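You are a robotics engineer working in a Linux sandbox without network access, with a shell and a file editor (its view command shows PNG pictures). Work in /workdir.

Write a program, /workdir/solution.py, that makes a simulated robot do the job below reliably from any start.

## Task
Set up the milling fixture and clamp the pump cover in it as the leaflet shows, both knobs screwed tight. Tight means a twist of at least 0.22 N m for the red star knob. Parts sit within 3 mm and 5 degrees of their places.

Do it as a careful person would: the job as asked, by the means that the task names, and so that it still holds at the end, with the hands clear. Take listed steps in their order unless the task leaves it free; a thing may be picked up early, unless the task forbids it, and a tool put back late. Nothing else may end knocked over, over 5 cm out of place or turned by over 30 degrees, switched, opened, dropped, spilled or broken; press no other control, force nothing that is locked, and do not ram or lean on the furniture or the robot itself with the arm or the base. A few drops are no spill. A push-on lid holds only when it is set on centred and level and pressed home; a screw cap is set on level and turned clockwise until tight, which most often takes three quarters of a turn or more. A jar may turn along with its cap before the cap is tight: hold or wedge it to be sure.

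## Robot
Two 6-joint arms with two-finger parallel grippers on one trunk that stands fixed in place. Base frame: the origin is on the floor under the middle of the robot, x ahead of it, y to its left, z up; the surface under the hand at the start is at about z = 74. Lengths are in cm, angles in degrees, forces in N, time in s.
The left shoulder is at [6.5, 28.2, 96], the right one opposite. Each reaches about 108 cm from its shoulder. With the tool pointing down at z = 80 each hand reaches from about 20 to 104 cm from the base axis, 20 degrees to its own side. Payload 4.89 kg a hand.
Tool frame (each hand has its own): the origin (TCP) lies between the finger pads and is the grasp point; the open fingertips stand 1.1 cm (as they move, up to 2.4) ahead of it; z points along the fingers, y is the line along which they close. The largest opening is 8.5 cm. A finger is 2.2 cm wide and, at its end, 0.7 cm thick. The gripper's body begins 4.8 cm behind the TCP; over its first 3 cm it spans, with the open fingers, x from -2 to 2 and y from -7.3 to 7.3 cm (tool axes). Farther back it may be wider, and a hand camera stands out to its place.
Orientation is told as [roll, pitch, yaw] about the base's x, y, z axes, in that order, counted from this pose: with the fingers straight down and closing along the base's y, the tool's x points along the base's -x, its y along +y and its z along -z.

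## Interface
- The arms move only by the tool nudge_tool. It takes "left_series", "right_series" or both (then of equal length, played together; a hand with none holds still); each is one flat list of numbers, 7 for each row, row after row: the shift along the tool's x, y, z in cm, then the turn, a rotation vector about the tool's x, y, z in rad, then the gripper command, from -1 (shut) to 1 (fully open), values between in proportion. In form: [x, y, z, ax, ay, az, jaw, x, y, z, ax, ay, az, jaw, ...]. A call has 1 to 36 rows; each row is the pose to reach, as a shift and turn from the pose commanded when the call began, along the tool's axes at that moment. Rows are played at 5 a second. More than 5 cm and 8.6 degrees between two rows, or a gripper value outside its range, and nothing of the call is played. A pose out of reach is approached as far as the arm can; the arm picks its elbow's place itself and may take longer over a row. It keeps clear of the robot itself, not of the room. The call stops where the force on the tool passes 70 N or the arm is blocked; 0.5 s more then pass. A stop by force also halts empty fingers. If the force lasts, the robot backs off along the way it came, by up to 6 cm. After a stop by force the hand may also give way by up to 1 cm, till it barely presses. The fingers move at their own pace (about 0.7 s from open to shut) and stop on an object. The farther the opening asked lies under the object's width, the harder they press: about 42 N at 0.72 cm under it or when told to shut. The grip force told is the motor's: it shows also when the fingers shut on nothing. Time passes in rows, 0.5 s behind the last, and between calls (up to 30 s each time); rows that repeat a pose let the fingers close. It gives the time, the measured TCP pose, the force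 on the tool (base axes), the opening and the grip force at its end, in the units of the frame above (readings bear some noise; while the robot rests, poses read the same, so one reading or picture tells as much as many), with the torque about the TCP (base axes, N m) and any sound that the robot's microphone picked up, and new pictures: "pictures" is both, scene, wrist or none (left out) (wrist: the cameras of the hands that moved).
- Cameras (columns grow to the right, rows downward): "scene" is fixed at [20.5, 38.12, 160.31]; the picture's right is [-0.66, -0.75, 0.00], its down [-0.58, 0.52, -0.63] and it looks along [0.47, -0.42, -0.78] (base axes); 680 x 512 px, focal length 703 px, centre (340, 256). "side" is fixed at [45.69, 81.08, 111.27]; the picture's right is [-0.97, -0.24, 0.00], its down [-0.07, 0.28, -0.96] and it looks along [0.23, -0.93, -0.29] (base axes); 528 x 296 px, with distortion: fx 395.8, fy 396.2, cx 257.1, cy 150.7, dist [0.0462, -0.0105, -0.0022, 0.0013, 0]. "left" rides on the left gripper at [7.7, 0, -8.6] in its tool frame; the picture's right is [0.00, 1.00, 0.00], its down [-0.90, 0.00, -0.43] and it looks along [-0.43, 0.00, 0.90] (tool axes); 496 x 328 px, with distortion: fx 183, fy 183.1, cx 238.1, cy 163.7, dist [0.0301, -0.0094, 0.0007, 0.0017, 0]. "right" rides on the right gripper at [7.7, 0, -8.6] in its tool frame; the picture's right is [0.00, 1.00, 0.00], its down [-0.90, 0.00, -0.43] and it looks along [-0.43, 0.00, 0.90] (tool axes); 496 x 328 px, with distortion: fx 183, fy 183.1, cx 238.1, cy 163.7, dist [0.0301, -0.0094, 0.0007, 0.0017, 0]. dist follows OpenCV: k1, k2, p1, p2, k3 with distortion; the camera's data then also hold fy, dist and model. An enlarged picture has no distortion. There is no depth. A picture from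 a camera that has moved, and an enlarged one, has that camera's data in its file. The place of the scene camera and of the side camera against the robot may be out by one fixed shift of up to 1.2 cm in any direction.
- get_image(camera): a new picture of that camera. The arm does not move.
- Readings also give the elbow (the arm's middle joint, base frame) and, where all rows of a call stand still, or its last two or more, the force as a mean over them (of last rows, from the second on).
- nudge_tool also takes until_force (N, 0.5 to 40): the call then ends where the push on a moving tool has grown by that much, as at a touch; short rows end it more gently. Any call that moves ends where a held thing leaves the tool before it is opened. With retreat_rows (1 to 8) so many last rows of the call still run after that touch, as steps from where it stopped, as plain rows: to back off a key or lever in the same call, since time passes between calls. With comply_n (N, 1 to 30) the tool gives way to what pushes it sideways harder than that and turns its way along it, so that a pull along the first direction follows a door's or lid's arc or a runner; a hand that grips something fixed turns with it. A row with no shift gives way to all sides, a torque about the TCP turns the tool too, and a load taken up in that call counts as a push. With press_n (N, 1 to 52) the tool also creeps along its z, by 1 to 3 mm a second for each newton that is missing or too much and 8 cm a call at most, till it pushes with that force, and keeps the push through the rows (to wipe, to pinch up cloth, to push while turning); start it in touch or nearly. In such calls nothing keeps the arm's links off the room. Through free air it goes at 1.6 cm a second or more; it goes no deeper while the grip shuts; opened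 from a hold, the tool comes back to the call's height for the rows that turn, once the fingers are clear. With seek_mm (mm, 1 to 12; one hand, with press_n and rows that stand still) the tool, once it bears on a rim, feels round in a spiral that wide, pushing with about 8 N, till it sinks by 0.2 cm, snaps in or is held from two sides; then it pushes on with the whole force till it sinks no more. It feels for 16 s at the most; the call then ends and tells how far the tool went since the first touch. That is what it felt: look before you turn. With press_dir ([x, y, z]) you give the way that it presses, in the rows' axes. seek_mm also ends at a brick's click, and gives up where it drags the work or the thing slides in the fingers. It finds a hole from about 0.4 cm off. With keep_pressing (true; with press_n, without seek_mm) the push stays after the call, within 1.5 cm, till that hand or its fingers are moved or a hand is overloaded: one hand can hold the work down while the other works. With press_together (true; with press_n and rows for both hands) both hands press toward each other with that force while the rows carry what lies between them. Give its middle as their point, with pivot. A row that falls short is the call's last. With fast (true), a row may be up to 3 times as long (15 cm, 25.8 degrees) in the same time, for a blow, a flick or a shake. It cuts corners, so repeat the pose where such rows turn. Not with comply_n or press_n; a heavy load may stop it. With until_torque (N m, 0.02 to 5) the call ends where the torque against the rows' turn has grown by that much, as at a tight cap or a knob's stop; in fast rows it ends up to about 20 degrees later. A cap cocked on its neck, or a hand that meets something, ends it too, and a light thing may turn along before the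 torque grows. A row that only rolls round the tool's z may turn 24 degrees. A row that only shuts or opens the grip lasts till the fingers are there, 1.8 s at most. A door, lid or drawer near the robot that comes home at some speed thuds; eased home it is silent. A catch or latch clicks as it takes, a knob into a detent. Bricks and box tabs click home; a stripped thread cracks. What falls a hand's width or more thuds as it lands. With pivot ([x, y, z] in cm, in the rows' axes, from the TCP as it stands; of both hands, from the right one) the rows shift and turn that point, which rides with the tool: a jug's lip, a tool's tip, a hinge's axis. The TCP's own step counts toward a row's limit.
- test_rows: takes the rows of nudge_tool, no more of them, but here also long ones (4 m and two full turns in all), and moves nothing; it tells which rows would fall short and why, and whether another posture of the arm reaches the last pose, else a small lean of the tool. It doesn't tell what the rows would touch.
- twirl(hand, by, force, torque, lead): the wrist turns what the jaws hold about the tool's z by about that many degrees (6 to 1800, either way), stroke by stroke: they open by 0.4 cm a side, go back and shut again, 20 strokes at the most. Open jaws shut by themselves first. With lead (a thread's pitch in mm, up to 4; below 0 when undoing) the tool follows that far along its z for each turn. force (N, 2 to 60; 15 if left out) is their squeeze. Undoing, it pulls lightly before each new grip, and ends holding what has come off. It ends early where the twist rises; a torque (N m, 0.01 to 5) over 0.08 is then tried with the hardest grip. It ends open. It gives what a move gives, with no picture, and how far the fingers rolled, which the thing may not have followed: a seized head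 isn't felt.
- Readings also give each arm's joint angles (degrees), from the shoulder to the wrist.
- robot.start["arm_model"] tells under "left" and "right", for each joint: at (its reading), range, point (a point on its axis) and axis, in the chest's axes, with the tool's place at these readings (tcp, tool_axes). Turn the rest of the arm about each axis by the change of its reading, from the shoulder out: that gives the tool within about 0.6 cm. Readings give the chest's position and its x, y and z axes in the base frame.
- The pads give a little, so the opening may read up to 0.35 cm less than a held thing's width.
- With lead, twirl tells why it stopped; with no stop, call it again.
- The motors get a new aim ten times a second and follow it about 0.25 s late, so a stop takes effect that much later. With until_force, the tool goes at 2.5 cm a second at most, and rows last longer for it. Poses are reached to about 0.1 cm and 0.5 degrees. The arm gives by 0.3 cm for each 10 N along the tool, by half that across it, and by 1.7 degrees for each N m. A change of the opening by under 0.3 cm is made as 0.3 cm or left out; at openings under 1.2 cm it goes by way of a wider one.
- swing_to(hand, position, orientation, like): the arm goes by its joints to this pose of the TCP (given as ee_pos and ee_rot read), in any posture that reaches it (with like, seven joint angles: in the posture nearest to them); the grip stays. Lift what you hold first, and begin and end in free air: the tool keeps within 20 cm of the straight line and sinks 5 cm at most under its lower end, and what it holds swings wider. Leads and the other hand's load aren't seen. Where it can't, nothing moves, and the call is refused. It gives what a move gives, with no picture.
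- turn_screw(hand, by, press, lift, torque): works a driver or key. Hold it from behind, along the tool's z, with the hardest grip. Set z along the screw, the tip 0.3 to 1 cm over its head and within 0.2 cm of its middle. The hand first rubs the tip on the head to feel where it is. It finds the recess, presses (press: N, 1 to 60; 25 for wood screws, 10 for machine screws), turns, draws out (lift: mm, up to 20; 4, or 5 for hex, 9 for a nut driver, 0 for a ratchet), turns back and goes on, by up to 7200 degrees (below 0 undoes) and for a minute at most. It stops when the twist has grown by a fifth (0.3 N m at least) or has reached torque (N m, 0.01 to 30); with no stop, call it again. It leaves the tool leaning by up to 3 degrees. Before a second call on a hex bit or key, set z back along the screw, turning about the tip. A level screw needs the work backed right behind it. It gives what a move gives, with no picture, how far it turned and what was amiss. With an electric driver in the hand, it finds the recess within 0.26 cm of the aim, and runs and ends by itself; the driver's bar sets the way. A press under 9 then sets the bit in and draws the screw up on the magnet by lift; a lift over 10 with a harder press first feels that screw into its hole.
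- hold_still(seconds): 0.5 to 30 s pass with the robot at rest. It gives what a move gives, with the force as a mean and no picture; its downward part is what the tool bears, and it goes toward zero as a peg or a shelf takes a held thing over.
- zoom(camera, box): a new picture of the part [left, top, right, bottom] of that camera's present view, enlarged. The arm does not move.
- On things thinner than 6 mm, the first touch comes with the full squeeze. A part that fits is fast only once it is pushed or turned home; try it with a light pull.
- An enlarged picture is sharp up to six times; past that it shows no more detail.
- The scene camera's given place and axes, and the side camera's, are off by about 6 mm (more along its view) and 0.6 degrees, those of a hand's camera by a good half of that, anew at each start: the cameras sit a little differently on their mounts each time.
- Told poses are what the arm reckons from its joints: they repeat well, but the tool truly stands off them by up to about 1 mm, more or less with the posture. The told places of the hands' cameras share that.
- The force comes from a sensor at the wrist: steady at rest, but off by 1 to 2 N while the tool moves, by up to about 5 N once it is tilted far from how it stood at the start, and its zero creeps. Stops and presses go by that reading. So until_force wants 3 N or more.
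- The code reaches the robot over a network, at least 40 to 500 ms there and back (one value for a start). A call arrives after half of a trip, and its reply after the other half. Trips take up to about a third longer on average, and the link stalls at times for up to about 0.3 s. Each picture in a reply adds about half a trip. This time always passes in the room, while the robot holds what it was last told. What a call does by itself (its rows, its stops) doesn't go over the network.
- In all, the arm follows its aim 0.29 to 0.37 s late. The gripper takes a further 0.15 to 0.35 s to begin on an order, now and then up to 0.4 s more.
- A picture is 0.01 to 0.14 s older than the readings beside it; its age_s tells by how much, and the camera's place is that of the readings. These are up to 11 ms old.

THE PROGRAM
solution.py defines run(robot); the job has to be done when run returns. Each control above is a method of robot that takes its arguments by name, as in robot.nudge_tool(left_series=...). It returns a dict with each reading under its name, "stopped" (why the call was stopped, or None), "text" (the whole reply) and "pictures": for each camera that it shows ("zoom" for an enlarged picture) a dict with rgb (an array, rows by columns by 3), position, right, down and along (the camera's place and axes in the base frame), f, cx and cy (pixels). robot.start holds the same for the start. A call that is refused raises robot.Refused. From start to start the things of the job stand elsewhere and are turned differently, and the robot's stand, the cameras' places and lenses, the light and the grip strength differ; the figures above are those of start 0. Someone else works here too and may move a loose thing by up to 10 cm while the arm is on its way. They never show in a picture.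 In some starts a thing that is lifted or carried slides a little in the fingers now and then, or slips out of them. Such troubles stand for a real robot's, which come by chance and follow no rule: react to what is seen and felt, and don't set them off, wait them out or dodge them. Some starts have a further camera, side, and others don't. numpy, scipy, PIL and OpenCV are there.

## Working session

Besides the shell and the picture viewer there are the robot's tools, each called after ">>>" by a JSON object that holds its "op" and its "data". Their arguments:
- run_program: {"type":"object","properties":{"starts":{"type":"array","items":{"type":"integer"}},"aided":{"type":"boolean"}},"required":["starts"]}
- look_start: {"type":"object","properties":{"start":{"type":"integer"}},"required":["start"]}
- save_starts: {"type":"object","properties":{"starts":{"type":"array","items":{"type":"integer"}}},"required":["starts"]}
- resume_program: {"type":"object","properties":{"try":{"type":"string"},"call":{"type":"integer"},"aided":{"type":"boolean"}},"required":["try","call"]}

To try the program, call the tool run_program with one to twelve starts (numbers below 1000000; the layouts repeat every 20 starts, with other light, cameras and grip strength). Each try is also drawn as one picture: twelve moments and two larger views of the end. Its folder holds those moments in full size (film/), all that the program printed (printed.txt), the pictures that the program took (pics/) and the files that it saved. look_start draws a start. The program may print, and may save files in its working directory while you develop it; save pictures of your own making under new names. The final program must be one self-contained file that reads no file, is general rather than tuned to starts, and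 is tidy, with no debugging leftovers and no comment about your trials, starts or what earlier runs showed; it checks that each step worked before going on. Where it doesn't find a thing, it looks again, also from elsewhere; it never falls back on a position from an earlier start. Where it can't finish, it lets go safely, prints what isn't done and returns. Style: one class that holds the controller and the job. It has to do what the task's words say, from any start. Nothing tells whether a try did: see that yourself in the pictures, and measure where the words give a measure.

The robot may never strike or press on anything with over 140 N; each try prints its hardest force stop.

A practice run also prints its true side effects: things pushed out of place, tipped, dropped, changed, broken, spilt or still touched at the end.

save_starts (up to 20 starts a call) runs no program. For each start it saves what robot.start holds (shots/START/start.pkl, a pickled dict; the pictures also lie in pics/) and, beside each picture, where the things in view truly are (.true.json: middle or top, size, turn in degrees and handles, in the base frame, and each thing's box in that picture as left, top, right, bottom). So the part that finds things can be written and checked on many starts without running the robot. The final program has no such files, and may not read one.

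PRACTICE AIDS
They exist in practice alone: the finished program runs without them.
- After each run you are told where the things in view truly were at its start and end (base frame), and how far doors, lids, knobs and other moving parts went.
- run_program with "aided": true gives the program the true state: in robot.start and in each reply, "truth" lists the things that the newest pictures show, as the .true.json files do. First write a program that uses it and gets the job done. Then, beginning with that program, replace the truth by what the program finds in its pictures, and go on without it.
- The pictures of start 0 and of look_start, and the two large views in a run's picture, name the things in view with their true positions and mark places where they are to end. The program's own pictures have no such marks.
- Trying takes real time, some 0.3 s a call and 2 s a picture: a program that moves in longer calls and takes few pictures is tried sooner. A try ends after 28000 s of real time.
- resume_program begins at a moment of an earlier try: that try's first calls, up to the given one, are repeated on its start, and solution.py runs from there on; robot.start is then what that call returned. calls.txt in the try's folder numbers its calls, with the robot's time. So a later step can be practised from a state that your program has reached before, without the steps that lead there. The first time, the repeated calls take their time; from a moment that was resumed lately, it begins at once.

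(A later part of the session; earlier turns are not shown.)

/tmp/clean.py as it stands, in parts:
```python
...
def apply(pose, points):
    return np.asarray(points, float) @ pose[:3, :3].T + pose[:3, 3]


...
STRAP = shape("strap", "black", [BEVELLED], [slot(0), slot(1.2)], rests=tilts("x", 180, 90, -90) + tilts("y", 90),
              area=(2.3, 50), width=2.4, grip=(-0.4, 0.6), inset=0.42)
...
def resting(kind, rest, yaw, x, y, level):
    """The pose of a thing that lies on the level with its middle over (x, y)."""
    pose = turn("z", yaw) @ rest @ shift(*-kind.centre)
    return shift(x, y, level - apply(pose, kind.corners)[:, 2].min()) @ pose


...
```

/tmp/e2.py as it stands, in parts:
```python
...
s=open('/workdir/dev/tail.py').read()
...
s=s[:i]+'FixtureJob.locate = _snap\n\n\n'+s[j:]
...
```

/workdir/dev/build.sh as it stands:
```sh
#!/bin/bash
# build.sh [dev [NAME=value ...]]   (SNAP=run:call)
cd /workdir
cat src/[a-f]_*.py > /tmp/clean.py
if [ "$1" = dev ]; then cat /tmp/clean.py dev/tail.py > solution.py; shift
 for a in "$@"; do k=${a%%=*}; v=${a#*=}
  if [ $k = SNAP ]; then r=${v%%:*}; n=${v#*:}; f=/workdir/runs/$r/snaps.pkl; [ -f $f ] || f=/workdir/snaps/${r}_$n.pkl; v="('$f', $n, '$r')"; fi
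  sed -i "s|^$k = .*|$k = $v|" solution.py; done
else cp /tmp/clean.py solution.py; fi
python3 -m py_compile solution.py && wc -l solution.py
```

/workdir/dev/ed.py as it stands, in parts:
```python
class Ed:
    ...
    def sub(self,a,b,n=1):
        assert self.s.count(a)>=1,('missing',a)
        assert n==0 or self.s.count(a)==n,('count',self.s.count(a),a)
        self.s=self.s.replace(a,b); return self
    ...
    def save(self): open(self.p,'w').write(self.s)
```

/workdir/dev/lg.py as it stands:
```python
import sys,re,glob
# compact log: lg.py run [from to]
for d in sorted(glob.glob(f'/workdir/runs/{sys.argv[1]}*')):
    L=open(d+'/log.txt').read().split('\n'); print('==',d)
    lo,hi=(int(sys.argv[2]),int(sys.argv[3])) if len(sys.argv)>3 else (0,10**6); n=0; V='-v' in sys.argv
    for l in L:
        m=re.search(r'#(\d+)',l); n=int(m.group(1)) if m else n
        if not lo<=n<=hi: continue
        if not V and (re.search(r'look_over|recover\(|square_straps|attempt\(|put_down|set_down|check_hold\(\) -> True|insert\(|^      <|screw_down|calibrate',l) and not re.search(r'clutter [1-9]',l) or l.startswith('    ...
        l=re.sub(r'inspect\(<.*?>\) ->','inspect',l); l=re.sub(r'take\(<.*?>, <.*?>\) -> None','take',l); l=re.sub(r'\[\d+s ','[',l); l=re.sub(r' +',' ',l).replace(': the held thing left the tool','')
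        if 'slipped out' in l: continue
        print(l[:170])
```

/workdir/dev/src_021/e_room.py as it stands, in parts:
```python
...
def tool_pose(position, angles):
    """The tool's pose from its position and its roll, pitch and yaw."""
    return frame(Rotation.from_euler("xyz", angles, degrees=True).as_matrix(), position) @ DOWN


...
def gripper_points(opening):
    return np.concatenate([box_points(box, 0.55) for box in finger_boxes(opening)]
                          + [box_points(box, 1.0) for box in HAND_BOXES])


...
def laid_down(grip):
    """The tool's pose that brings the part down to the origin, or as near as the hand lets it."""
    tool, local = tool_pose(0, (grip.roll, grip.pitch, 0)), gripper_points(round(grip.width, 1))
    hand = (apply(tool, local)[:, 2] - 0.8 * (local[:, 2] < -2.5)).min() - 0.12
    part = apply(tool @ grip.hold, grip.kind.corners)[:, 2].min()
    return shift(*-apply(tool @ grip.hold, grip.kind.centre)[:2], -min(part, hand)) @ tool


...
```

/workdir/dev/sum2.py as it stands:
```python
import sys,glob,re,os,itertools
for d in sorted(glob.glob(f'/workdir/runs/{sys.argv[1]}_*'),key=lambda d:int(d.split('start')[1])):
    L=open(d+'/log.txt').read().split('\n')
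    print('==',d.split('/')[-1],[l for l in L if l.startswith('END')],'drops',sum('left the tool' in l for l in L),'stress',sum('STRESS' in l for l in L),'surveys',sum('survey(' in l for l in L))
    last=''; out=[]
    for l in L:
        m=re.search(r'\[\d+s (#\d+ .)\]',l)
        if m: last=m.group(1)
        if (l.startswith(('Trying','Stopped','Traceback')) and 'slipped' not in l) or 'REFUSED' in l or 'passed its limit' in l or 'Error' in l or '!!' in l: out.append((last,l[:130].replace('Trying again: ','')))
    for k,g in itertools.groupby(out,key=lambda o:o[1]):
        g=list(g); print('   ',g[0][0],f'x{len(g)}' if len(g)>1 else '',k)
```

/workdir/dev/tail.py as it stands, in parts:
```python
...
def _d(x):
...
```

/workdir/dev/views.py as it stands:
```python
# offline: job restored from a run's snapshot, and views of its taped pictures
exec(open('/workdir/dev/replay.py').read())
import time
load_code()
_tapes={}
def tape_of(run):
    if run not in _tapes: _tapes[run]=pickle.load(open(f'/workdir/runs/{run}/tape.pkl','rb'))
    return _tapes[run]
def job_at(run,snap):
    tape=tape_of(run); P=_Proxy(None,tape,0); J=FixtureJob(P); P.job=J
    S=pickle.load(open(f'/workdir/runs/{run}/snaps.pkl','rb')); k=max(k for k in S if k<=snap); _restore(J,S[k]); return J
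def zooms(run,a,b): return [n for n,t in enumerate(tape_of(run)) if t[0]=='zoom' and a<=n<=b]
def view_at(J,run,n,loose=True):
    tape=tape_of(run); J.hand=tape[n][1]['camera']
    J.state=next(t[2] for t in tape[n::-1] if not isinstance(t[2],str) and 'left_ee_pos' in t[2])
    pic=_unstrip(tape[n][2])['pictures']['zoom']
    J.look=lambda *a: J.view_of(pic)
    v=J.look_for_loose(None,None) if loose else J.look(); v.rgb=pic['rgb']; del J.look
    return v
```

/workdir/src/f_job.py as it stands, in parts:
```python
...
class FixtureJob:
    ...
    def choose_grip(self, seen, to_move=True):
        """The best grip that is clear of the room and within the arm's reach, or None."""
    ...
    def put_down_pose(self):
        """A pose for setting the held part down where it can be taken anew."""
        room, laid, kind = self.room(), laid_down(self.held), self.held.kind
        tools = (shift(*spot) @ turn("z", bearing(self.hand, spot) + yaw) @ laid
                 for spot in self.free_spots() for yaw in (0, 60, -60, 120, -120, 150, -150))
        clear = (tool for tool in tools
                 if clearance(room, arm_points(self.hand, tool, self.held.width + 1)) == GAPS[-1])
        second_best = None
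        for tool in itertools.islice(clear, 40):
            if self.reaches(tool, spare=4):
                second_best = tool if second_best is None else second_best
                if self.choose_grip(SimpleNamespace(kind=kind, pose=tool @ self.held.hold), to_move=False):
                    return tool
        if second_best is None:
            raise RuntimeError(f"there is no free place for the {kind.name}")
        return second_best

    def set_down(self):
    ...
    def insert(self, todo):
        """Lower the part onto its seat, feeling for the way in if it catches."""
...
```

>>> {"op": "run_program", "data": {"starts": [112,113,114,115,116,117,118,119,120,121,122,123]}}

```text
start 112: the program ran to its end; ended at 789 s after 385 calls; force stops 0; side effects: none; picture: runs/025_start112/film.png
truly, at the start (base frame, cm): rest pad middle [72.1, 16.7, 75.5], turned -160.0 degrees; heel post middle [45.9, 23.3, 76.3], turned -18.0 degrees; rest pad middle [45.9, 3.0, 75.5], turned -69.0 degrees; heel post middle [75.8, -8.9, 76.3], turned -59.0 degrees; large locating pin middle [41.0, 1.0, 76.3], turned 45.0 degrees; small locating pin middle [56.1, 34.1, 76.3], turned 35.0 degrees; aluminium pump cover middle [47.5, -14.3, 74.8], turned 56.0 degrees; strap clamp middle [64.6, -41.0, 74.6], turned -55.0 degrees; thick washer middle [43.0, -38.1, 74.4], turned -64.0 degrees; strap clamp middle [66.6, -27.8, 74.6], turned 8.0 degrees; thick washer middle [38.9, -23.6, 74.4], turned -98.0 degrees; red star knob middle [71.1, -46.1, 75.1], turned 85.0 degrees; red star knob middle [75.2, -18.4, 75.1], turned 127.0 degrees; white pin stand middle [61.5, 23.0, 75.0], turned -90.0 degrees; leaflet middle [93.0, -5.3, 87.3], turned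 -95.0 degrees
truly, at the end (base frame, cm): rest pad middle [62.5, -10.4, 77.5], turned 125.0 degrees; heel post middle [62.5, -16.8, 78.3], turned -106.0 degrees; rest pad middle [62.5, 0.4, 77.5], turned -145.0 degrees; heel post middle [62.5, 6.8, 78.3], turned 16.0 degrees; large locating pin middle [61.7, -3.0, 78.3], turned -2.0 degrees; small locating pin middle [63.4, -7.2, 78.3], turned 124.0 degrees; aluminium pump cover middle [62.5, -5.0, 79.8], turned -90.0 degrees; strap clamp middle [62.5, -14.0, 81.2], turned -89.0 degrees; thick washer middle [62.5, -13.6, 82.2], turned -142.0 degrees; strap clamp middle [62.5, 4.0, 81.2], turned 89.0 degrees; thick washer middle [62.5, 3.7, 82.2], turned -19.0 degrees; red star knob middle [62.5, -13.6, 83.7], turned 144.0 degrees; red star knob middle [62.5, 3.6, 83.7], turned 131.0 degrees; white pin stand middle [61.5, 23.0, 75.0], turned -90.0 degrees

start 113: the program ran to its end; ended at 834 s after 382 calls; force stops 0; side effects: none; picture: runs/025_start113/film.png
truly, at the start (base frame, cm): rest pad middle [73.4, 29.6, 75.5], turned 5.0 degrees; heel post middle [66.0, 45.3, 76.3], turned -18.0 degrees; rest pad middle [45.0, 26.1, 75.5], turned -158.0 degrees; heel post middle [54.3, 17.2, 76.3], turned 54.0 degrees; large locating pin middle [49.5, 15.5, 76.3], turned 120.0 degrees; small locating pin middle [51.1, 6.4, 76.3], turned -134.0 degrees; aluminium pump cover middle [45.6, 0.6, 74.8], turned -90.0 degrees; strap clamp middle [52.1, -25.2, 74.6], turned 12.0 degrees; thick washer middle [42.8, -9.8, 74.4], turned 153.0 degrees; strap clamp middle [44.5, -19.2, 74.6], turned -16.0 degrees; thick washer middle [41.8, -24.1, 74.4], turned -90.0 degrees; red star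 knob middle [49.6, -6.6, 75.1], turned 108.0 degrees; red star knob middle [74.3, -15.8, 75.1], turned -43.0 degrees; white pin stand middle [61.5, 33.0, 75.0], turned -90.0 degrees; leaflet middle [93.1, 14.4, 87.3], turned -105.0 degrees
truly, at the end (base frame, cm): rest pad middle [62.5, 10.4, 77.5], turned 94.0 degrees; heel post middle [62.5, -6.8, 78.3], turned 57.0 degrees; rest pad middle [62.5, -0.4, 77.5], turned -68.0 degrees; heel post middle [62.5, 16.8, 78.3], turned 144.0 degrees; large locating pin middle [61.7, 7.0, 78.3], turned 52.0 degrees; small locating pin middle [63.4, 2.8, 78.3], turned -50.0 degrees; aluminium pump cover middle [62.4, 5.0, 79.8], turned -90.0 degrees; strap clamp middle [62.5, -4.1, 81.2], turned -90.0 degrees; thick washer middle [62.5, 13.6, 82.2], turned -149.0 degrees; strap clamp middle [62.6, 14.0, 81.2], turned 90.0 degrees; thick washer middle [62.5, -3.6, 82.2], turned -9.0 degrees; red star knob middle [62.5, 13.6, 83.7], turned 112.0 degrees; red star knob middle [62.5, -3.6, 83.7], turned 4.0 degrees; white pin stand middle [61.5, 33.0, 75.0], turned -90.0 degrees; leaflet middle [93.1, 14.4, 87.3], turned -105.0 degrees

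start 114: the program ran to its end; ended at 974 s after 403 calls; force stops 0; side effects: none; picture: runs/025_start114/film.png
truly, at the start (base frame, cm): rest pad middle [38.4, 41.0, 75.5], turned -150.0 degrees; heel post middle [66.7, 12.3, 76.3], turned 0.0 degrees; rest pad middle [67.9, 0.9, 75.5], turned -62.0 degrees; heel post middle [40.5, 22.1, 76.3], turned 161.0 degrees; large locating pin middle [62.9, 18.7, 76.3], turned -78.0 degrees; small locating pin middle [53.8, 50.3, 76.3], turned -66.0 degrees; aluminium pump cover middle [36.4, 6.5, 74.8], turned 170.0 degrees; strap clamp middle [45.4, -19.7, 74.6], turned 162.0 degrees; thick washer middle [67.9, 8.0, 74.4], turned 66.0 degrees; strap clamp middle [34.5, -19.7, 74.6], turned -98.0 degrees; thick washer middle [62.7, -14.0, 74.4], turned 131.0 degrees; red star knob middle [33.0, -1.8, 75.1], turned 77.0 degrees; red star knob middle [44.2, -31.3, 75.1], turned 89.0 degrees; white pin stand middle [51.5, 33.0, 75.0], turned -90.0 degrees; leaflet middle [81.7, 8.1, 87.3], turned -88.0 degrees
truly, at the end (base frame, cm): rest pad middle [52.5, -0.4, 77.5], turned -88.0 degrees; heel post middle [52.5, -6.8, 78.3], turned -80.0 degrees; rest pad middle [52.5, 10.4, 77.5], turned -126.0 degrees; heel post middle [52.5, 16.8, 78.3], turned 81.0 degrees; large locating pin middle [51.7, 7.0, 78.3], turned -163.0 degrees; small locating pin middle [53.4, 2.8, 78.3], turned -9.0 degrees; aluminium pump cover middle [52.6, 5.0, 79.8], turned -90.0 degrees; strap clamp middle [52.6, 14.0, 81.2], turned 90.0 degrees; thick washer middle [52.5, -3.6, 82.2], turned 16.0 degrees; strap clamp middle [52.5, -4.0, 81.2], turned -90.0 degrees; thick washer middle [52.5, 13.5, 82.2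], turned 44.0 degrees; red star knob middle [52.5, 13.6, 83.7], turned 79.0 degrees; red star knob middle [52.5, -3.6, 83.7], turned 149.0 degrees; white pin stand middle [51.5, 33.0, 75.0], turned -90.0 degrees; leaflet middle [81.7, 8.1, 87.3], turned -88.0 degrees

start 115: the program ran to its end; ended at 911 s after 388 calls; force stops 0; side effects: none; picture: runs/025_start115/film.png
truly, at the start (base frame, cm): rest pad middle [82.3, 15.7, 75.5], turned 89.0 degrees; heel post middle [85.0, -14.2, 76.3], turned -36.0 degrees; rest pad middle [70.1, 12.2, 75.5], turned -80.0 degrees; heel post middle [53.4, 8.2, 76.3], turned 169.0 degrees; large locating pin middle [58.7, 17.0, 76.3], turned -79.0 degrees; small locating pin middle [57.9, -0.2, 76.3], turned 179.0 degrees; aluminium pump cover middle [58.1, -11.4, 74.8], turned 37.0 degrees; strap clamp middle [80.6, -48.3, 74.6], turned -157.0 degrees; thick washer middle [76.1, -33.9, 74.4], turned -18.0 degrees; strap clamp middle [51.4, -29.0, 74.6], turned -36.0 degrees; thick washer middle [58.1, -24.1, 74.4], turned 104.0 degrees; red star knob middle [78.1, -26.4, 75.1], turned -3.0 degrees; red star knob middle [67.2, -41.3, 75.1], turned 136.0 degrees; white pin stand middle [71.5, 23.0, 75.0], turned -90.0 degrees
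truly, at the end (base frame, cm): rest pad middle [72.5, -10.4, 77.5], turned 10.0 degrees; heel post middle [72.5, -16.8, 78.3], turned 44.0 degrees; rest pad middle [72.5, 0.4, 77.5], turned -66.0 degrees; heel post middle [72.5, 6.8, 78.3], turned 97.0 degrees; large locating pin middle [71.7, -2.9, 78.3], turned -154.0 degrees; small locating pin middle [73.4, -7.1, 78.3], turned -124.0 degrees; aluminium pump cover middle [72.4, -4.9, 79.8], turned -90.0 degrees; strap clamp middle [72.5, -13.9, 81.2], turned -90.0 degrees; thick washer middle [72.5, -13.5, 82.2], turned 73.0 degrees; strap clamp middle [72.6, 3.9, 81.2], turned 90.0 degrees; thick washer middle [72.4, 3.6, 82.2], turned 15.0 degrees; red star knob middle [72.5, 3.6, 83.7], turned 41.0 degrees; red star knob middle [72.5, -13.6, 83.7], turned -169.0 degrees; white pin stand middle [71.5, 23.0, 75.0], turned -90.0 degrees

start 116: the program ran to its end; ended at 928 s after 391 calls; force stops 0; side effects: none; picture: runs/025_start116/film.png
truly, at the start (base frame, cm): rest pad middle [36.3, 10.3, 75.5], turned -135.0 degrees; heel post middle [64.6, 1.7, 76.3], turned 158.0 degrees; rest pad middle [73.7, 14.8, 75.5], turned -76.0 degrees; heel post middle [63.6, 8.6, 76.3], turned 145.0 degrees; large locating pin middle [65.0, 21.4, 76.3], turned 62.0 degrees; small locating pin middle [60.1, 29.4, 76.3], turned 21.0 degrees; aluminium pump cover middle [36.9, -23.3, 74.8], turned 15.0 degrees; strap clamp middle [50.4, -33.4, 74.6], turned 152.0 degrees; thick washer middle [40.2, -42.5, 74.4], turned -124.0 degrees; strap clamp middle [69.7, -42.7, 74.6], turned 166.0 degrees; thick washer middle [59.8, -44.5, 74.4], turned -71.0 degrees; red star knob middle [46.3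, -39.8, 75.1], turned -11.0 degrees; red star knob middle [40.5, -7.5, 75.1], turned -14.0 degrees; white pin stand middle [51.5, 18.0, 75.0], turned -90.0 degrees; leaflet middle [85.7, -12.1, 87.3], turned -70.0 degrees
truly, at the end (base frame, cm): rest pad middle [52.5, -4.6, 77.5], turned 160.0 degrees; heel post middle [52.5, 1.8, 78.3], turned 95.0 degrees; rest pad middle [52.5, -15.4, 77.5], turned -143.0 degrees; heel post middle [52.5, -21.8, 78.3], turned 66.0 degrees; large locating pin middle [51.7, -8.0, 78.3], turned -18.0 degrees; small locating pin middle [53.4, -12.2, 78.3], turned -69.0 degrees; aluminium pump cover middle [52.5, -10.0, 79.8], turned -90.0 degrees; strap clamp middle [52.5, -1.0, 81.2], turned 90.0 degrees; thick washer middle [52.5, -1.5, 82.2], turned 176.0 degrees; strap clamp middle [52.4, -19.0, 81.2], turned -90.0 degrees; thick washer middle [52.4, -18.6, 82.2], turned -141.0 degrees; red star knob middle [52.5, -18.6, 83.7], turned 40.0 degrees; red star knob middle [52.5, -1.4, 83.7], turned 11.0 degrees; white pin stand middle [51.5, 18.0, 75.0], turned -90.0 degrees; leaflet middle [85.7, -12.1, 87.3], turned -70.0 degrees; parts bin middle [92.0, 42.0, 80.2], turned -90.0 degrees

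start 117: the program ran to its end; ended at 853 s after 387 calls; force stops 0; side effects: none; picture: runs/025_start117/film.png
truly, at the start (base frame, cm): rest pad middle [81.1, 34.6, 75.5], turned -4.0 degrees; heel post middle [89.2, 24.8, 76.3], turned 150.0 degrees; rest pad middle [55.2, 5.1, 75.5], turned 91.0 degrees; heel post middle [56.7, 17.3, 76.3], turned 172.0 degrees; large locating pin middle [84.7, 23.3, 76.3], turned -1.0 degrees; small locating pin middle [79.8, 10.0, 76.3], turned -3.0 degrees; aluminium pump cover middle [48.2, 8.3, 74.8], turned 78.0 degrees; strap clamp middle [73.6, -40.1, 74.6], turned -67.0 degrees; thick washer middle [67.2, -21.0, 74.4], turned 101.0 degrees; strap clamp middle [52.0, -43.2, 74.6], turned -15.0 degrees; thick washer middle [55.9, -25.5, 74.4], turned 166.0 degrees; red star knob middle [79.4, -16.3, 75.1], turned 2.0 degrees; red star knob middle [63.4, -36.5, 75.1], turned -156.0 degrees; white pin stand middle [66.5, 28.0, 75.0], turned -90.0 degrees
truly, at the end (base frame, cm): rest pad middle [67.5, -5.4, 77.5], turned 79.0 degrees; heel post middle [67.5, -11.8, 78.3], turned 112.0 degrees; rest pad middle [67.5, 5.4, 77.5], turned 18.0 degrees; heel post middle [67.5, 11.8, 78.3], turned 94.0 degrees; large locating pin middle [66.7, 2.0, 78.3], turned 89.0 degrees; small locating pin middle [68.4, -2.2, 78.3], turned -81.0 degrees; aluminium pump cover middle [67.5, 0.1, 79.8], turned -90.0 degrees; strap clamp middle [67.6, -9.0, 81.2], turned -90.0 degrees; thick washer middle [67.5, 8.6, 82.2], turned 150.0 degrees; strap clamp middle [67.6, 9.0, 81.2], turned 90.0 degrees; thick washer middle [67.5, -8.6, 82.2], turned -105.0 degrees; red star knob middle [67.5, 8.6,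 83.7], turned 39.0 degrees; red star knob middle [67.5, -8.6, 83.7], turned -102.0 degrees; white pin stand middle [66.5, 28.0, 75.0], turned -90.0 degrees

start 118: the program ran to its end; ended at 830 s after 385 calls; force stops 0; side effects: none; picture: runs/025_start118/film.png
truly, at the start (base frame, cm): rest pad middle [71.6, 18.7, 75.5], turned -76.0 degrees; heel post middle [65.1, 28.9, 76.3], turned 85.0 degrees; rest pad middle [69.9, 0.8, 75.5], turned -171.0 degrees; heel post middle [45.0, 12.6, 76.3], turned -12.0 degrees; large locating pin middle [52.3, 46.4, 76.3], turned 108.0 degrees; small locating pin middle [37.3, 23.2, 76.3], turned -84.0 degrees; aluminium pump cover middle [42.9, 3.9, 74.8], turned 164.0 degrees; strap clamp middle [39.9, -20.8, 74.6], turned 108.0 degrees; thick washer middle [47.2, -32.3, 74.4], turned 166.0 degrees; strap clamp middle [42.6, -6.4, 74.6], turned -75.0 degrees; thick washer middle [74.9, -9.6, 74.4], turned 107.0 degrees; red star knob middle [50.9, -23.1, 75.1], turned -161.0 degrees; red star knob middle [58.6, -31.0, 75.1], turned -132.0 degrees; white pin stand middle [56.5, 33.0, 75.0], turned -90.0 degrees; leaflet middle [89.1, 11.5, 87.3], turned -93.0 degrees
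truly, at the end (base frame, cm): rest pad middle [57.5, -0.4, 77.5], turned 13.0 degrees; heel post middle [57.5, -6.8, 78.3], turned -2.0 degrees; rest pad middle [57.5, 10.4, 77.5], turned 121.0 degrees; heel post middle [57.5, 16.8, 78.3], turned -78.0 degrees; large locating pin middle [56.7, 7.0, 78.3], turned 171.0 degrees; small locating pin middle [58.4, 2.8, 78.3], turned -161.0 degrees; aluminium pump cover middle [57.5, 4.9, 79.8], turned -90.0 degrees; strap clamp middle [57.5, -4.1, 81.2], turned -90.0 degrees; thick washer middle [57.5, -3.7, 82.2], turned 77.0 degrees; strap clamp middle [57.5, 13.9, 81.2], turned 90.0 degrees; thick washer middle [57.5, 13.5, 82.2], turned -174.0 degrees; red star knob middle [57.5, 13.6, 83.7], turned -173.0 degrees; red star knob middle [57.5, -3.6, 83.7], turned -104.0 degrees; white pin stand middle [56.5, 33.0, 75.0], turned -90.0 degrees; leaflet middle [89.1, 11.5, 87.3], turned -93.0 degrees

start 119: the program ran to its end; ended at 846 s after 380 calls; force stops 0; side effects: none; picture: runs/025_start119/film.png
truly, at the start (base frame, cm): rest pad middle [69.5, 21.6, 75.5], turned -157.0 degrees; heel post middle [44.7, 20.3, 76.3], turned 152.0 degrees; rest pad middle [71.3, 1.8, 75.5], turned -55.0 degrees; heel post middle [42.1, 16.6, 76.3], turned 79.0 degrees; large locating pin middle [70.6, 11.6, 76.3], turned 69.0 degrees; small locating pin middle [44.5, 11.6, 76.3], turned 100.0 degrees; aluminium pump cover middle [41.8, -0.3, 74.8], turned -76.0 degrees; strap clamp middle [37.7, -37.3, 74.6], turned -96.0 degrees; thick washer middle [39.0, -28.0, 74.4], turned -2.0 degrees; strap clamp middle [55.5, -21.9, 74.6], turned 7.0 degrees; thick washer middle [48.0, -28.2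, 74.4], turned -18.0 degrees; red star knob middle [64.1, -27.1, 75.1], turned -71.0 degrees; red star knob middle [70.8, -22.7, 75.1], turned -15.0 degrees; white pin stand middle [56.5, 28.0, 75.0], turned -90.0 degrees
truly, at the end (base frame, cm): rest pad middle [57.5, -5.4, 77.5], turned 115.0 degrees; heel post middle [57.5, 11.8, 78.3], turned -139.0 degrees; rest pad middle [57.5, 5.4, 77.5], turned -125.0 degrees; heel post middle [57.5, -11.8, 78.3], turned 9.0 degrees; large locating pin middle [56.7, 2.0, 78.3], turned -13.0 degrees; small locating pin middle [58.4, -2.2, 78.3], turned 38.0 degrees; aluminium pump cover middle [57.6, 0.1, 79.8], turned -90.0 degrees; strap clamp middle [57.5, -9.0, 81.2], turned -90.0 degrees; thick washer middle [57.5, -8.5, 82.2], turned 79.0 degrees; strap clamp middle [57.6, 9.1, 81.2], turned 90.0 degrees; thick washer middle [57.5, 8.7, 82.2], turned 67.0 degrees; red star knob middle [57.5, -8.6, 83.7], turned -30.0 degrees; red star knob middle [57.5, 8.6, 83.7], turned 2.0 degrees; white pin stand middle [56.5, 28.0, 75.0], turned -90.0 degrees

start 120: the program ran to its end; ended at 629 s after 269 calls; force stops 0; side effects: none; picture: runs/025_start120/film.png
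truly, at the start (base frame, cm): rest pad middle [85.4, 23.2, 75.5], turned -165.0 degrees; heel post middle [63.5, 23.3, 76.3], turned 59.0 degrees; rest pad middle [79.3, 28.3, 75.5], turned -32.0 degrees; heel post middle [90.7, 26.5, 76.3], turned -26.0 degrees; large locating pin middle [87.2, 16.5, 76.3], turned 163.0 degrees; small locating pin middle [58.5, 23.7, 76.3], turned -96.0 degrees; aluminium pump cover middle [55.7, 11.9, 74.8], turned -177.0 degrees; strap clamp middle [56.2, -32.3, 74.6], turned 151.0 degrees; thick washer middle [73.5, -38.7, 74.4], turned 5.0 degrees; strap clamp middle [57.0, -9.4, 74.6], turned -165.0 degrees; thick washer middle [58.0, 5.1, 74.4], turned 26.0 degrees; red star knob middle [81.8, -19.0, 75.1], turned 77.0 degrees; red star knob middle [72.4, -15.0, 75.1], turned -71.0 degrees; white pin stand middle [71.5, 33.0, 75.0], turned -90.0 degrees
truly, at the end (base frame, cm): rest pad middle [72.5, 10.4, 77.5], turned 107.0 degrees; heel post middle [72.5, 16.8, 78.3], turned -96.0 degrees; rest pad middle [72.5, -0.4, 77.5], turned 52.0 degrees; heel post middle [72.5, -6.8, 78.3], turned -105.0 degrees; large locating pin middle [71.7, 7.0, 78.3], turned 83.0 degrees; small locating pin middle [73.4, 2.8, 78.3], turned -180.0 degrees; aluminium pump cover middle [72.5, 5.0, 79.8], turned -90.0 degrees; strap clamp middle [50.3, -37.9, 75.2], turned 79.0 degrees; thick washer middle [73.5, -38.7, 74.4], turned 5.0 degrees; strap clamp middle [72.4, 14.0, 81.2], turned 90.0 degrees; thick washer middle [58.0, 5.1, 74.4], turned 26.0 degrees; red star knob middle [81.8, -19.0, 75.1], turned 77.0 degrees; red star knob middle [72.4, -15.0, 75.1], turned -71.0 degrees; white pin stand middle [71.5, 33.0, 75.0], turned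 -90.0 degrees

start 121: the program ran to its end; ended at 926 s after 393 calls; force stops 0; side effects: none; picture: runs/025_start121/film.png
truly, at the start (base frame, cm): rest pad middle [76.9, 24.3, 75.5], turned 146.0 degrees; heel post middle [79.0, 29.3, 76.3], turned 22.0 degrees; rest pad middle [74.5, 6.2, 75.5], turned 42.0 degrees; heel post middle [43.7, 13.7, 76.3], turned -149.0 degrees; large locating pin middle [78.5, 12.5, 76.3], turned -170.0 degrees; small locating pin middle [48.2, 29.0, 76.3], turned -95.0 degrees; aluminium pump cover middle [47.1, -6.0, 74.8], turned -145.0 degrees; strap clamp middle [75.5, -4.0, 74.6], turned -52.0 degrees; thick washer middle [74.7, -19.7, 74.4], turned -74.0 degrees; strap clamp middle [63.3, -21.5, 74.6], turned 169.0 degrees; thick washer middle [71.0, -29.5, 74.4], turned -111.0 degrees; red star knob middle [82.3, -34.4, 75.1], turned 77.0 degrees; red star knob middle [69.5, -39.9, 75.1], turned -148.0 degrees; white pin stand middle [61.5, 28.0, 75.0], turned -90.0 degrees; leaflet middle [93.4, 3.8, 87.3], turned -83.0 degrees
truly, at the end (base frame, cm): rest pad middle [62.5, -5.4, 77.5], turned -149.0 degrees; heel post middle [62.5, -11.8, 78.3], turned 110.0 degrees; rest pad middle [62.5, 5.4, 77.5], turned -34.0 degrees; heel post middle [62.5, 11.8, 78.3], turned 142.0 degrees; large locating pin middle [61.7, 2.0, 78.3], turned 105.0 degrees; small locating pin middle [63.4, -2.2, 78.3], turned -7.0 degrees; aluminium pump cover middle [62.6, 0.0, 79.8], turned -90.0 degrees; strap clamp middle [62.6, 8.9, 81.2], turned 90.0 degrees; thick washer middle [62.6, 8.6, 82.2], turned 8.0 degrees; strap clamp middle [62.5, -9.0, 81.2], turned -90.0 degrees; thick washer middle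 [62.5, -8.6, 82.2], turned 166.0 degrees; red star knob middle [62.5, 8.6, 83.7], turned 113.0 degrees; red star knob middle [62.5, -8.6, 83.7], turned -121.0 degrees; white pin stand middle [61.5, 28.0, 75.0], turned -90.0 degrees

start 122: the program ran to its end; ended at 1307 s after 537 calls; force stops 0; side effects: none; picture: runs/025_start122/film.png
truly, at the start (base frame, cm): rest pad middle [80.9, 15.8, 75.5], turned -92.0 degrees; heel post middle [56.9, 32.5, 76.3], turned 69.0 degrees; rest pad middle [79.0, -11.1, 75.5], turned 122.0 degrees; heel post middle [83.4, 43.7, 76.3], turned 167.0 degrees; large locating pin middle [82.0, 27.9, 76.3], turned 86.0 degrees; small locating pin middle [76.0, 5.6, 76.3], turned 137.0 degrees; aluminium pump cover middle [52.8, -0.3, 74.8], turned -2.0 degrees; strap clamp middle [55.5, -34.3, 74.6], turned -86.0 degrees; thick washer middle [69.9, -34.0, 74.4], turned -23.0 degrees; strap clamp middle [58.6, -22.2, 74.6], turned 96.0 degrees; thick washer middle [51.5, -15.0, 74.4], turned 108.0 degrees; red star knob middle [73.9, -26.3, 75.1], turned 60.0 degrees; red star knob middle [69.4, -40.6, 75.1], turned -168.0 degrees; white pin stand middle [66.5, 28.0, 75.0], turned -90.0 degrees; leaflet middle [98.0, 1.3, 87.3], turned -88.0 degrees
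truly, at the end (base frame, cm): rest pad middle [67.5, -5.4, 77.5], turned -97.0 degrees; heel post middle [67.5, 11.8, 78.3], turned -19.0 degrees; rest pad middle [67.5, 5.4, 77.5], turned -63.0 degrees; heel post middle [67.5, -11.8, 78.3], turned -15.0 degrees; large locating pin middle [66.7, 2.0, 78.3], turned -4.0 degrees; small locating pin middle [68.4, -2.2, 78.3], turned 54.0 degrees; aluminium pump cover middle [67.6, 0.0, 79.8], turned -90.0 degrees; strap clamp middle [67.5, -9.0, 81.2], turned -90.0 degrees; thick washer middle [67.5, -8.6, 82.2], turned -101.0 degrees; strap clamp middle [67.6, 8.9, 81.2], turned 90.0 degrees; thick washer middle [67.6, 8.5, 82.2], turned -145.0 degrees; red star knob middle [67.5, 8.6, 83.7], turned 116.0 degrees; red star knob middle [67.5, -8.6, 83.7], turned -106.0 degrees; white pin stand middle [66.5, 28.0, 75.0], turned -90.0 degrees

start 123: the program ran to its end; ended at 1263 s after 577 calls; force stops 0; side effects: none; picture: runs/025_start123/film.png
truly, at the start (base frame, cm): rest pad middle [41.8, 8.3, 75.5], turned 167.0 degrees; heel post middle [69.0, 11.1, 74.9], turned -50.0 degrees; rest pad middle [71.3, 17.9, 75.5], turned 93.0 degrees; heel post middle [42.7, -1.7, 76.3], turned 160.0 degrees; large locating pin middle [69.7, 43.2, 76.3], turned -158.0 degrees; small locating pin middle [37.9, 3.7, 76.3], turned 144.0 degrees; aluminium pump cover middle [47.0, -24.3, 74.8], turned 151.0 degrees; strap clamp middle [61.1, -32.2, 74.6], turned -114.0 degrees; thick washer middle [71.1, -5.8, 74.4], turned -73.0 degrees; strap clamp middle [51.3, -41.5, 74.6], turned 93.0 degrees; thick washer middle [76.6, -38.2, 74.4], turned -180.0 degrees; red star knob middle [36.3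, -25.8, 75.1], turned 19.0 degrees; red star knob middle [57.4, -41.7, 75.1], turned 77.0 degrees; white pin stand middle [56.5, 28.0, 75.0], turned -90.0 degrees
truly, at the end (base frame, cm): rest pad middle [57.5, -5.4, 77.5], turned 25.0 degrees; heel post middle [57.5, -11.7, 78.3], turned -87.0 degrees; rest pad middle [57.5, 5.4, 77.5], turned 20.0 degrees; heel post middle [57.5, 11.8, 78.3], turned -151.0 degrees; large locating pin middle [56.7, 2.1, 78.3], turned -58.0 degrees; small locating pin middle [58.4, -2.1, 78.3], turned 86.0 degrees; aluminium pump cover middle [57.5, 0.1, 79.8], turned -90.0 degrees; strap clamp middle [57.5, 9.1, 81.2], turned 90.0 degrees; thick washer middle [57.5, 8.7, 82.2], turned 3.0 degrees; strap clamp middle [57.5, -8.8, 81.2], turned -90.0 degrees; thick washer middle [57.4, -8.6, 82.2], turned 100.0 degrees; red star knob middle [57.5, 8.6, 83.7], turned 40.0 degrees; red star knob middle [57.5, -8.6, 83.7], turned 151.0 degrees; white pin stand middle [56.5, 28.0, 75.0], turned -90.0 degrees; leaflet middle [88.7, 4.8, 87.3], turned -83.0 degrees
```

```bash
cd /workdir && python3 dev/sum2.py 025; grep -h RECHECK runs/025_*/log.txt; python3 dev/lg.py 025_start120 175 300 -v | cut -c1-200 | tail -70
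```

```text
== 025_start112 ['END t 788.9 calls 385 cpu 73'] drops 0 stress 0 surveys 1
== 025_start113 ['END t 834.5 calls 382 cpu 105'] drops 0 stress 0 surveys 1
== 025_start114 ['END t 973.4 calls 403 cpu 85'] drops 0 stress 0 surveys 1
    #207 l  the washer is not as it was seen before.
== 025_start115 ['END t 911.0 calls 388 cpu 88'] drops 0 stress 0 surveys 1
== 025_start116 ['END t 927.9 calls 391 cpu 147'] drops 0 stress 0 surveys 1
== 025_start117 ['END t 852.9 calls 387 cpu 95'] drops 0 stress 0 surveys 1
    #168 r  the strap is not as it was seen before.
== 025_start118 ['END t 829.6 calls 385 cpu 65'] drops 0 stress 0 surveys 1
    #232 r  the star knob is not as it was seen before.
== 025_start119 ['END t 845.7 calls 380 cpu 62'] drops 0 stress 0 surveys 1
== 025_start120 ['END t 628.7 calls 269 cpu 124'] drops 2 stress 0 surveys 1
    #262 r x19 there is no free place for the strap.
    #262 r  Stopped: the strap (right) could not be fitted.
== 025_start121 ['END t 926.0 calls 393 cpu 85'] drops 1 stress 0 surveys 1
== 025_start122 ['END t 1306.8 calls 537 cpu 186'] drops 3 stress 0 surveys 1
    #62 l  the rest pad is not as it was seen before.
== 025_start123 ['END t 1263.2 calls 577 cpu 193'] drops 4 stress 0 surveys 2
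RECHECK star knob (left) [0.07, 0.36] turned -0.1
RECHECK star knob (right) [0.0, 0.36] turned -0.4
RECHECK star knob (left) [0.02, 0.32] turned -0.6
RECHECK star knob (right) [0.01, 0.35] turned -0.3
RECHECK star knob (left) [-0.03, 0.22, 0.35] turned -1.6
RECHECK star knob (right) [0.01, 0.36] turned -0.5
RECHECK star knob (left) [0.0, 0.35] turned -0.5
RECHECK star knob (right) [-0.01, 0.32] turned -0.5
RECHECK star knob (left) [0.03, 0.31] turned -0.6
RECHECK star knob (right) [0.0, 0.36] turned -0.1
RECHECK star knob (left) [-0.03, 0.34] turned -0.1
RECHECK star knob (right) [0.01, 0.35] turned -0.2
RECHECK star knob (left) [-0.01, 0.38] turned -0.2
RECHECK star knob (right) [0.01, 0.36] turned -0.2
RECHECK star knob (left) [0.02, 0.37] turned -0.4
RECHECK star knob (right) [-0.02, 0.35] turned -0.5
RECHECK star knob (left) [-0.05, 0.29] turned -0.5
RECHECK star knob (right) [-0.01, 0.22, 0.36] turned -1.2
RECHECK star knob (left) [0.02, 0.32] turned 0.1
RECHECK star knob (right) [0.0, 0.36] turned -0.6
RECHECK star knob (left) [0.02, 0.29] turned -0.2
RECHECK star knob (right) [-0.02, 0.32] turned -0.6
 #246 {} rows 25 pos [58.0, -29.64, 81.89] F [0.1, -0.2, -0.8] Tz 0.01 w 0.0 stopped in row 5 (right hand); the commanded pose is now the 
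[#246 r] recover(strap (right)) ...
[#248 r] SNAP 248 strap (right)
 [#250 r] look_over([ 58. -29.64 81.89]) -> ns clutter 0
 [#252 r] look_over([ 50.37 -37.95 75.25]) -> ns clutter 81
 [#257 r] inspect <strap [ 50.27 -37.93 75.31] tilt 91 yaw 79 q 0.81> 
[#257 r] attempt(strap (right), <strap [ 50.27 -37.93 75.31] tilt 91 yaw 79 q 0.81>) ...
 #261 {'until_force': 7} rows 9 pos [50.22, -37.94, 77.25] F [0.0, 0.3, -0.6] Tz 0.02 w 2.23 
 [#262 r] take <grip move at [ 50.28 -37.93 77.22] lean 0 yaw -101 pitch 0 w 1.2 cost 4.1>
[#262 r] set_down() ...
Trying again: there is no free place for the strap.
[#262 r] recover(strap (right)) ...
[#262 r] set_down() ...
Trying again: there is no free place for the strap.
[#262 r] recover(strap (right)) ...
[#262 r] set_down() ...
Trying again: there is no free place for the strap.
[#262 r] recover(strap (right)) ...
[#262 r] set_down() ...
Trying again: there is no free place for the strap.
[#262 r] recover(strap (right)) ...
[#262 r] set_down() ...
Trying again: there is no free place for the strap.
[#262 r] recover(strap (right)) ...
[#262 r] set_down() ...
Trying again: there is no free place for the strap.
[#262 r] recover(strap (right)) ...
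[#262 r] set_down() ...
Trying again: there is no free place for the strap.
[#262 r] recover(strap (right)) ...
[#262 r] set_down() ...
Trying again: there is no free place for the strap.
[#262 r] recover(strap (right)) ...
[#262 r] set_down() ...
Trying again: there is no free place for the strap.
[#262 r] recover(strap (right)) ...
[#262 r] set_down() ...
Trying again: there is no free place for the strap.
[#262 r] recover(strap (right)) ...
[#262 r] set_down() ...
Trying again: there is no free place for the strap.
[#262 r] recover(strap (right)) ...
[#262 r] set_down() ...
Trying again: there is no free place for the strap.
[#262 r] recover(strap (right)) ...
[#262 r] set_down() ...
Trying again: there is no free place for the strap.
[#262 r] recover(strap (right)) ...
[#262 r] set_down() ...
Trying again: there is no free place for the strap.
[#262 r] recover(strap (right)) ...
[#262 r] set_down() ...
Trying again: there is no free place for the strap.
[#262 r] recover(strap (right)) ...
[#262 r] set_down() ...
Trying again: there is no free place for the strap.
[#262 r] recover(strap (right)) ...
[#262 r] set_down() ...
Trying again: there is no free place for the strap.
[#262 r] recover(strap (right)) ...
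[#262 r] set_down() ...
Trying again: there is no free place for the strap.
[#262 r] recover(strap (right)) ...
[#262 r] set_down() ...
Trying again: there is no free place for the strap.
Stopped: the strap (right) could not be fitted.
Not done: strap (right), washer (left), washer (right), star knob (left), star knob (right)
 #263 {'until_force': 5} rows 11 pos [50.22, -37.94, 77.26] F [0.1, 0.5, -0.7] Tz 0.03 w 1.2 stopped in row 2 (right hand): the force on the tool changed by as much as wa
END t 628.7 calls 269 cpu 124
```

```bash
cd /workdir && cat dev/keep.py; python3 - <<'EOF'
import sys; sys.path.insert(0,'/workdir/dev')
from ed import Ed
e=Ed('e_room.py')
e.sub('''    tool, local = tool_pose(0, (grip.roll, grip.pitch, 0)), gripper_points(round(grip.width, 1))
''','''    tool = tool_pose(0, (grip.roll, grip.pitch, 0))
    local = np.concatenate([gripper_points(round(grip.width + spare, 1)) for spare in (0, 1)])
''',1)
e.save()
e=Ed('f_job.py')
e.sub('''        """A pose for setting the held part down where it can be taken anew."""''','''        """A pose for setting the held part down where it can be taken anew; failing that, where it was taken."""''',1)
e.sub('''            raise RuntimeError(f"there is no free place for the {kind.name}")
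        return second_best
''','''            self.misses.append(self.held.tool)
        return self.held.tool if second_best is None else second_best
''',1)
e.save()
EOF
cat > /tmp/a.py <<'EOF'
exec(open('/workdir/dev/views.py').read())
J=job_at('025_start120',248); J.hand='right'; J.reaches=lambda *a,**k:True
J.state=tape_of('025_start120')[262][2]
J.loose=[s for s in J.loose if s.kind is not STRAP]
for rest in STRAP.rests[1:]:
  for yaw in (79,0):
    pose=resting(STRAP,rest,yaw,50.3,-37.9,J.table)
    g=J.choose_grip(SimpleNamespace(kind=STRAP,pose=pose)); J.held=g
    if g is None: print('none'); continue
    t=J.put_down_pose(); p=t@g.hold
    print(_d(pose),_d(g),g.roll,'->',_d(p),'drop',round(apply(p,STRAP.corners)[:,2].min()-J.table,2), t is g.tool)
    J.held=None
EOF
python3 /tmp/a.py
```

```text
import sys,pickle
for a in sys.argv[1:]:
    r,n=a.split(':'); n=int(n)
    pickle.dump({n:pickle.load(open(f'/workdir/runs/{r}/snaps.pkl','rb'))[n]},open(f'/workdir/snaps/{r}_{n}.pkl','wb'))
  [0s #0 r] put_down_pose() -> <[ 58.21 -32.86  79.39] tilt 140.0 yaw 175.4> 
<[ 50.3  -37.9   75.25] tilt 180.0 yaw 79.0> <grip turn at [ 49.99 -39.48  76.45] lean 50 yaw -101 pitch -40 w 2.4 cost 7.2> 0.0 -> <[ 59.4  -32.95  77.78] tilt 90.0 yaw -6.5> drop 0.0 False
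  [0s #0 r] put_down_pose() -> <[ 60.23 -32.67  76.64] tilt 180.0 yaw -124.6> 
<[ 50.3  -37.9   75.25] tilt 180.0 yaw 0.0> <grip move at [ 50.71 -37.9   76.64] lean 0 yaw 0 pitch 0 w 2.4 cost 5.8> -4.898587196589413e-15 -> <[ 60.   -33.    75.25] tilt 180.0 yaw 55.4> drop 0.0 False
  [0s #0 r] put_down_pose() -> <[ 60.71 -34.29  77.16] tilt 140.0 yaw 175.4> 
<[ 49.71 -37.79  75.23] tilt 90.0 yaw 79.0> <grip move at [ 50.15 -38.7   77.14] lean 0 yaw -101 pitch 0 w 1.2 cost 4.4> 40.0 -> <[ 59.96 -33.46  75.32] tilt 50.0 yaw 175.4> drop 0.36 False
  [0s #0 r] put_down_pose() -> <[ 60.1  -31.78  77.16] tilt 140.0 yaw 175.4> 
<[ 50.3  -37.3   75.23] tilt 90.0 yaw 0.0> <grip move at [ 50.3  -37.9   77.14] lean 0 yaw 0 pitch 0 w 1.2 cost 3.9> -40.0 -> <[ 60.04 -32.54  75.32] tilt 50.0 yaw -4.6> drop 0.36 False
  [0s #0 r] put_down_pose() -> <[ 60.91 -31.84  77.16] tilt 140.0 yaw 175.4> 
<[ 50.89 -38.01  75.23] tilt 90.0 yaw 79.0> <grip move at [ 50.15 -38.7   77.14] lean 0 yaw -101 pitch 0 w 1.2 cost 4.4> -40.0 -> <[ 60.04 -32.54  75.32] tilt 50.0 yaw 175.4> drop 0.36 False
  [0s #0 r] put_down_pose() -> <[ 59.9  -34.22  77.16] tilt 140.0 yaw 175.4> 
<[ 50.3  -38.5   75.23] tilt 90.0 yaw 0.0> <grip move at [ 50.3  -37.9   77.14] lean 0 yaw 0 pitch 0 w 1.2 cost 3.9> 40.0 -> <[ 59.96 -33.46  75.32] tilt 50.0 yaw -4.6> drop 0.36 False
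  [0s #0 r] put_down_pose() -> <[ 62.44 -33.2   76.44] tilt 125.0 yaw 175.4> 
<[ 50.19 -38.49  77.78] tilt 90.0 yaw 79.0> <grip turn at [ 50.43 -37.21  80.23] lean 35 yaw -101 pitch 55 w 2.4 cost 3.9> 0.0 -> <[ 60.   -33.    75.14] tilt 0.0 yaw 175.4> drop 1.08 False
  [0s #0 r] put_down_pose() -> <[ 59.23 -31.37  76.55] tilt 130.0 yaw 115.4> 
<[ 49.7  -37.9   77.78] tilt 90.0 yaw 0.0> <grip turn at [ 51.48 -37.9   79.59] lean 40 yaw 0 pitch -50 w 2.4 cost 3.1> 0.0 -> <[ 60.   -33.    74.77] tilt 0.0 yaw -64.6> drop 0.72 False
```

```bash
cd /workdir && dev/build.sh dev STRESS=0.7 OVER=0.3 "ONLY='strap'" STEPS=9 TMAX=1700 DROPS=7 SEED=5
```

```text
1837 solution.py
```

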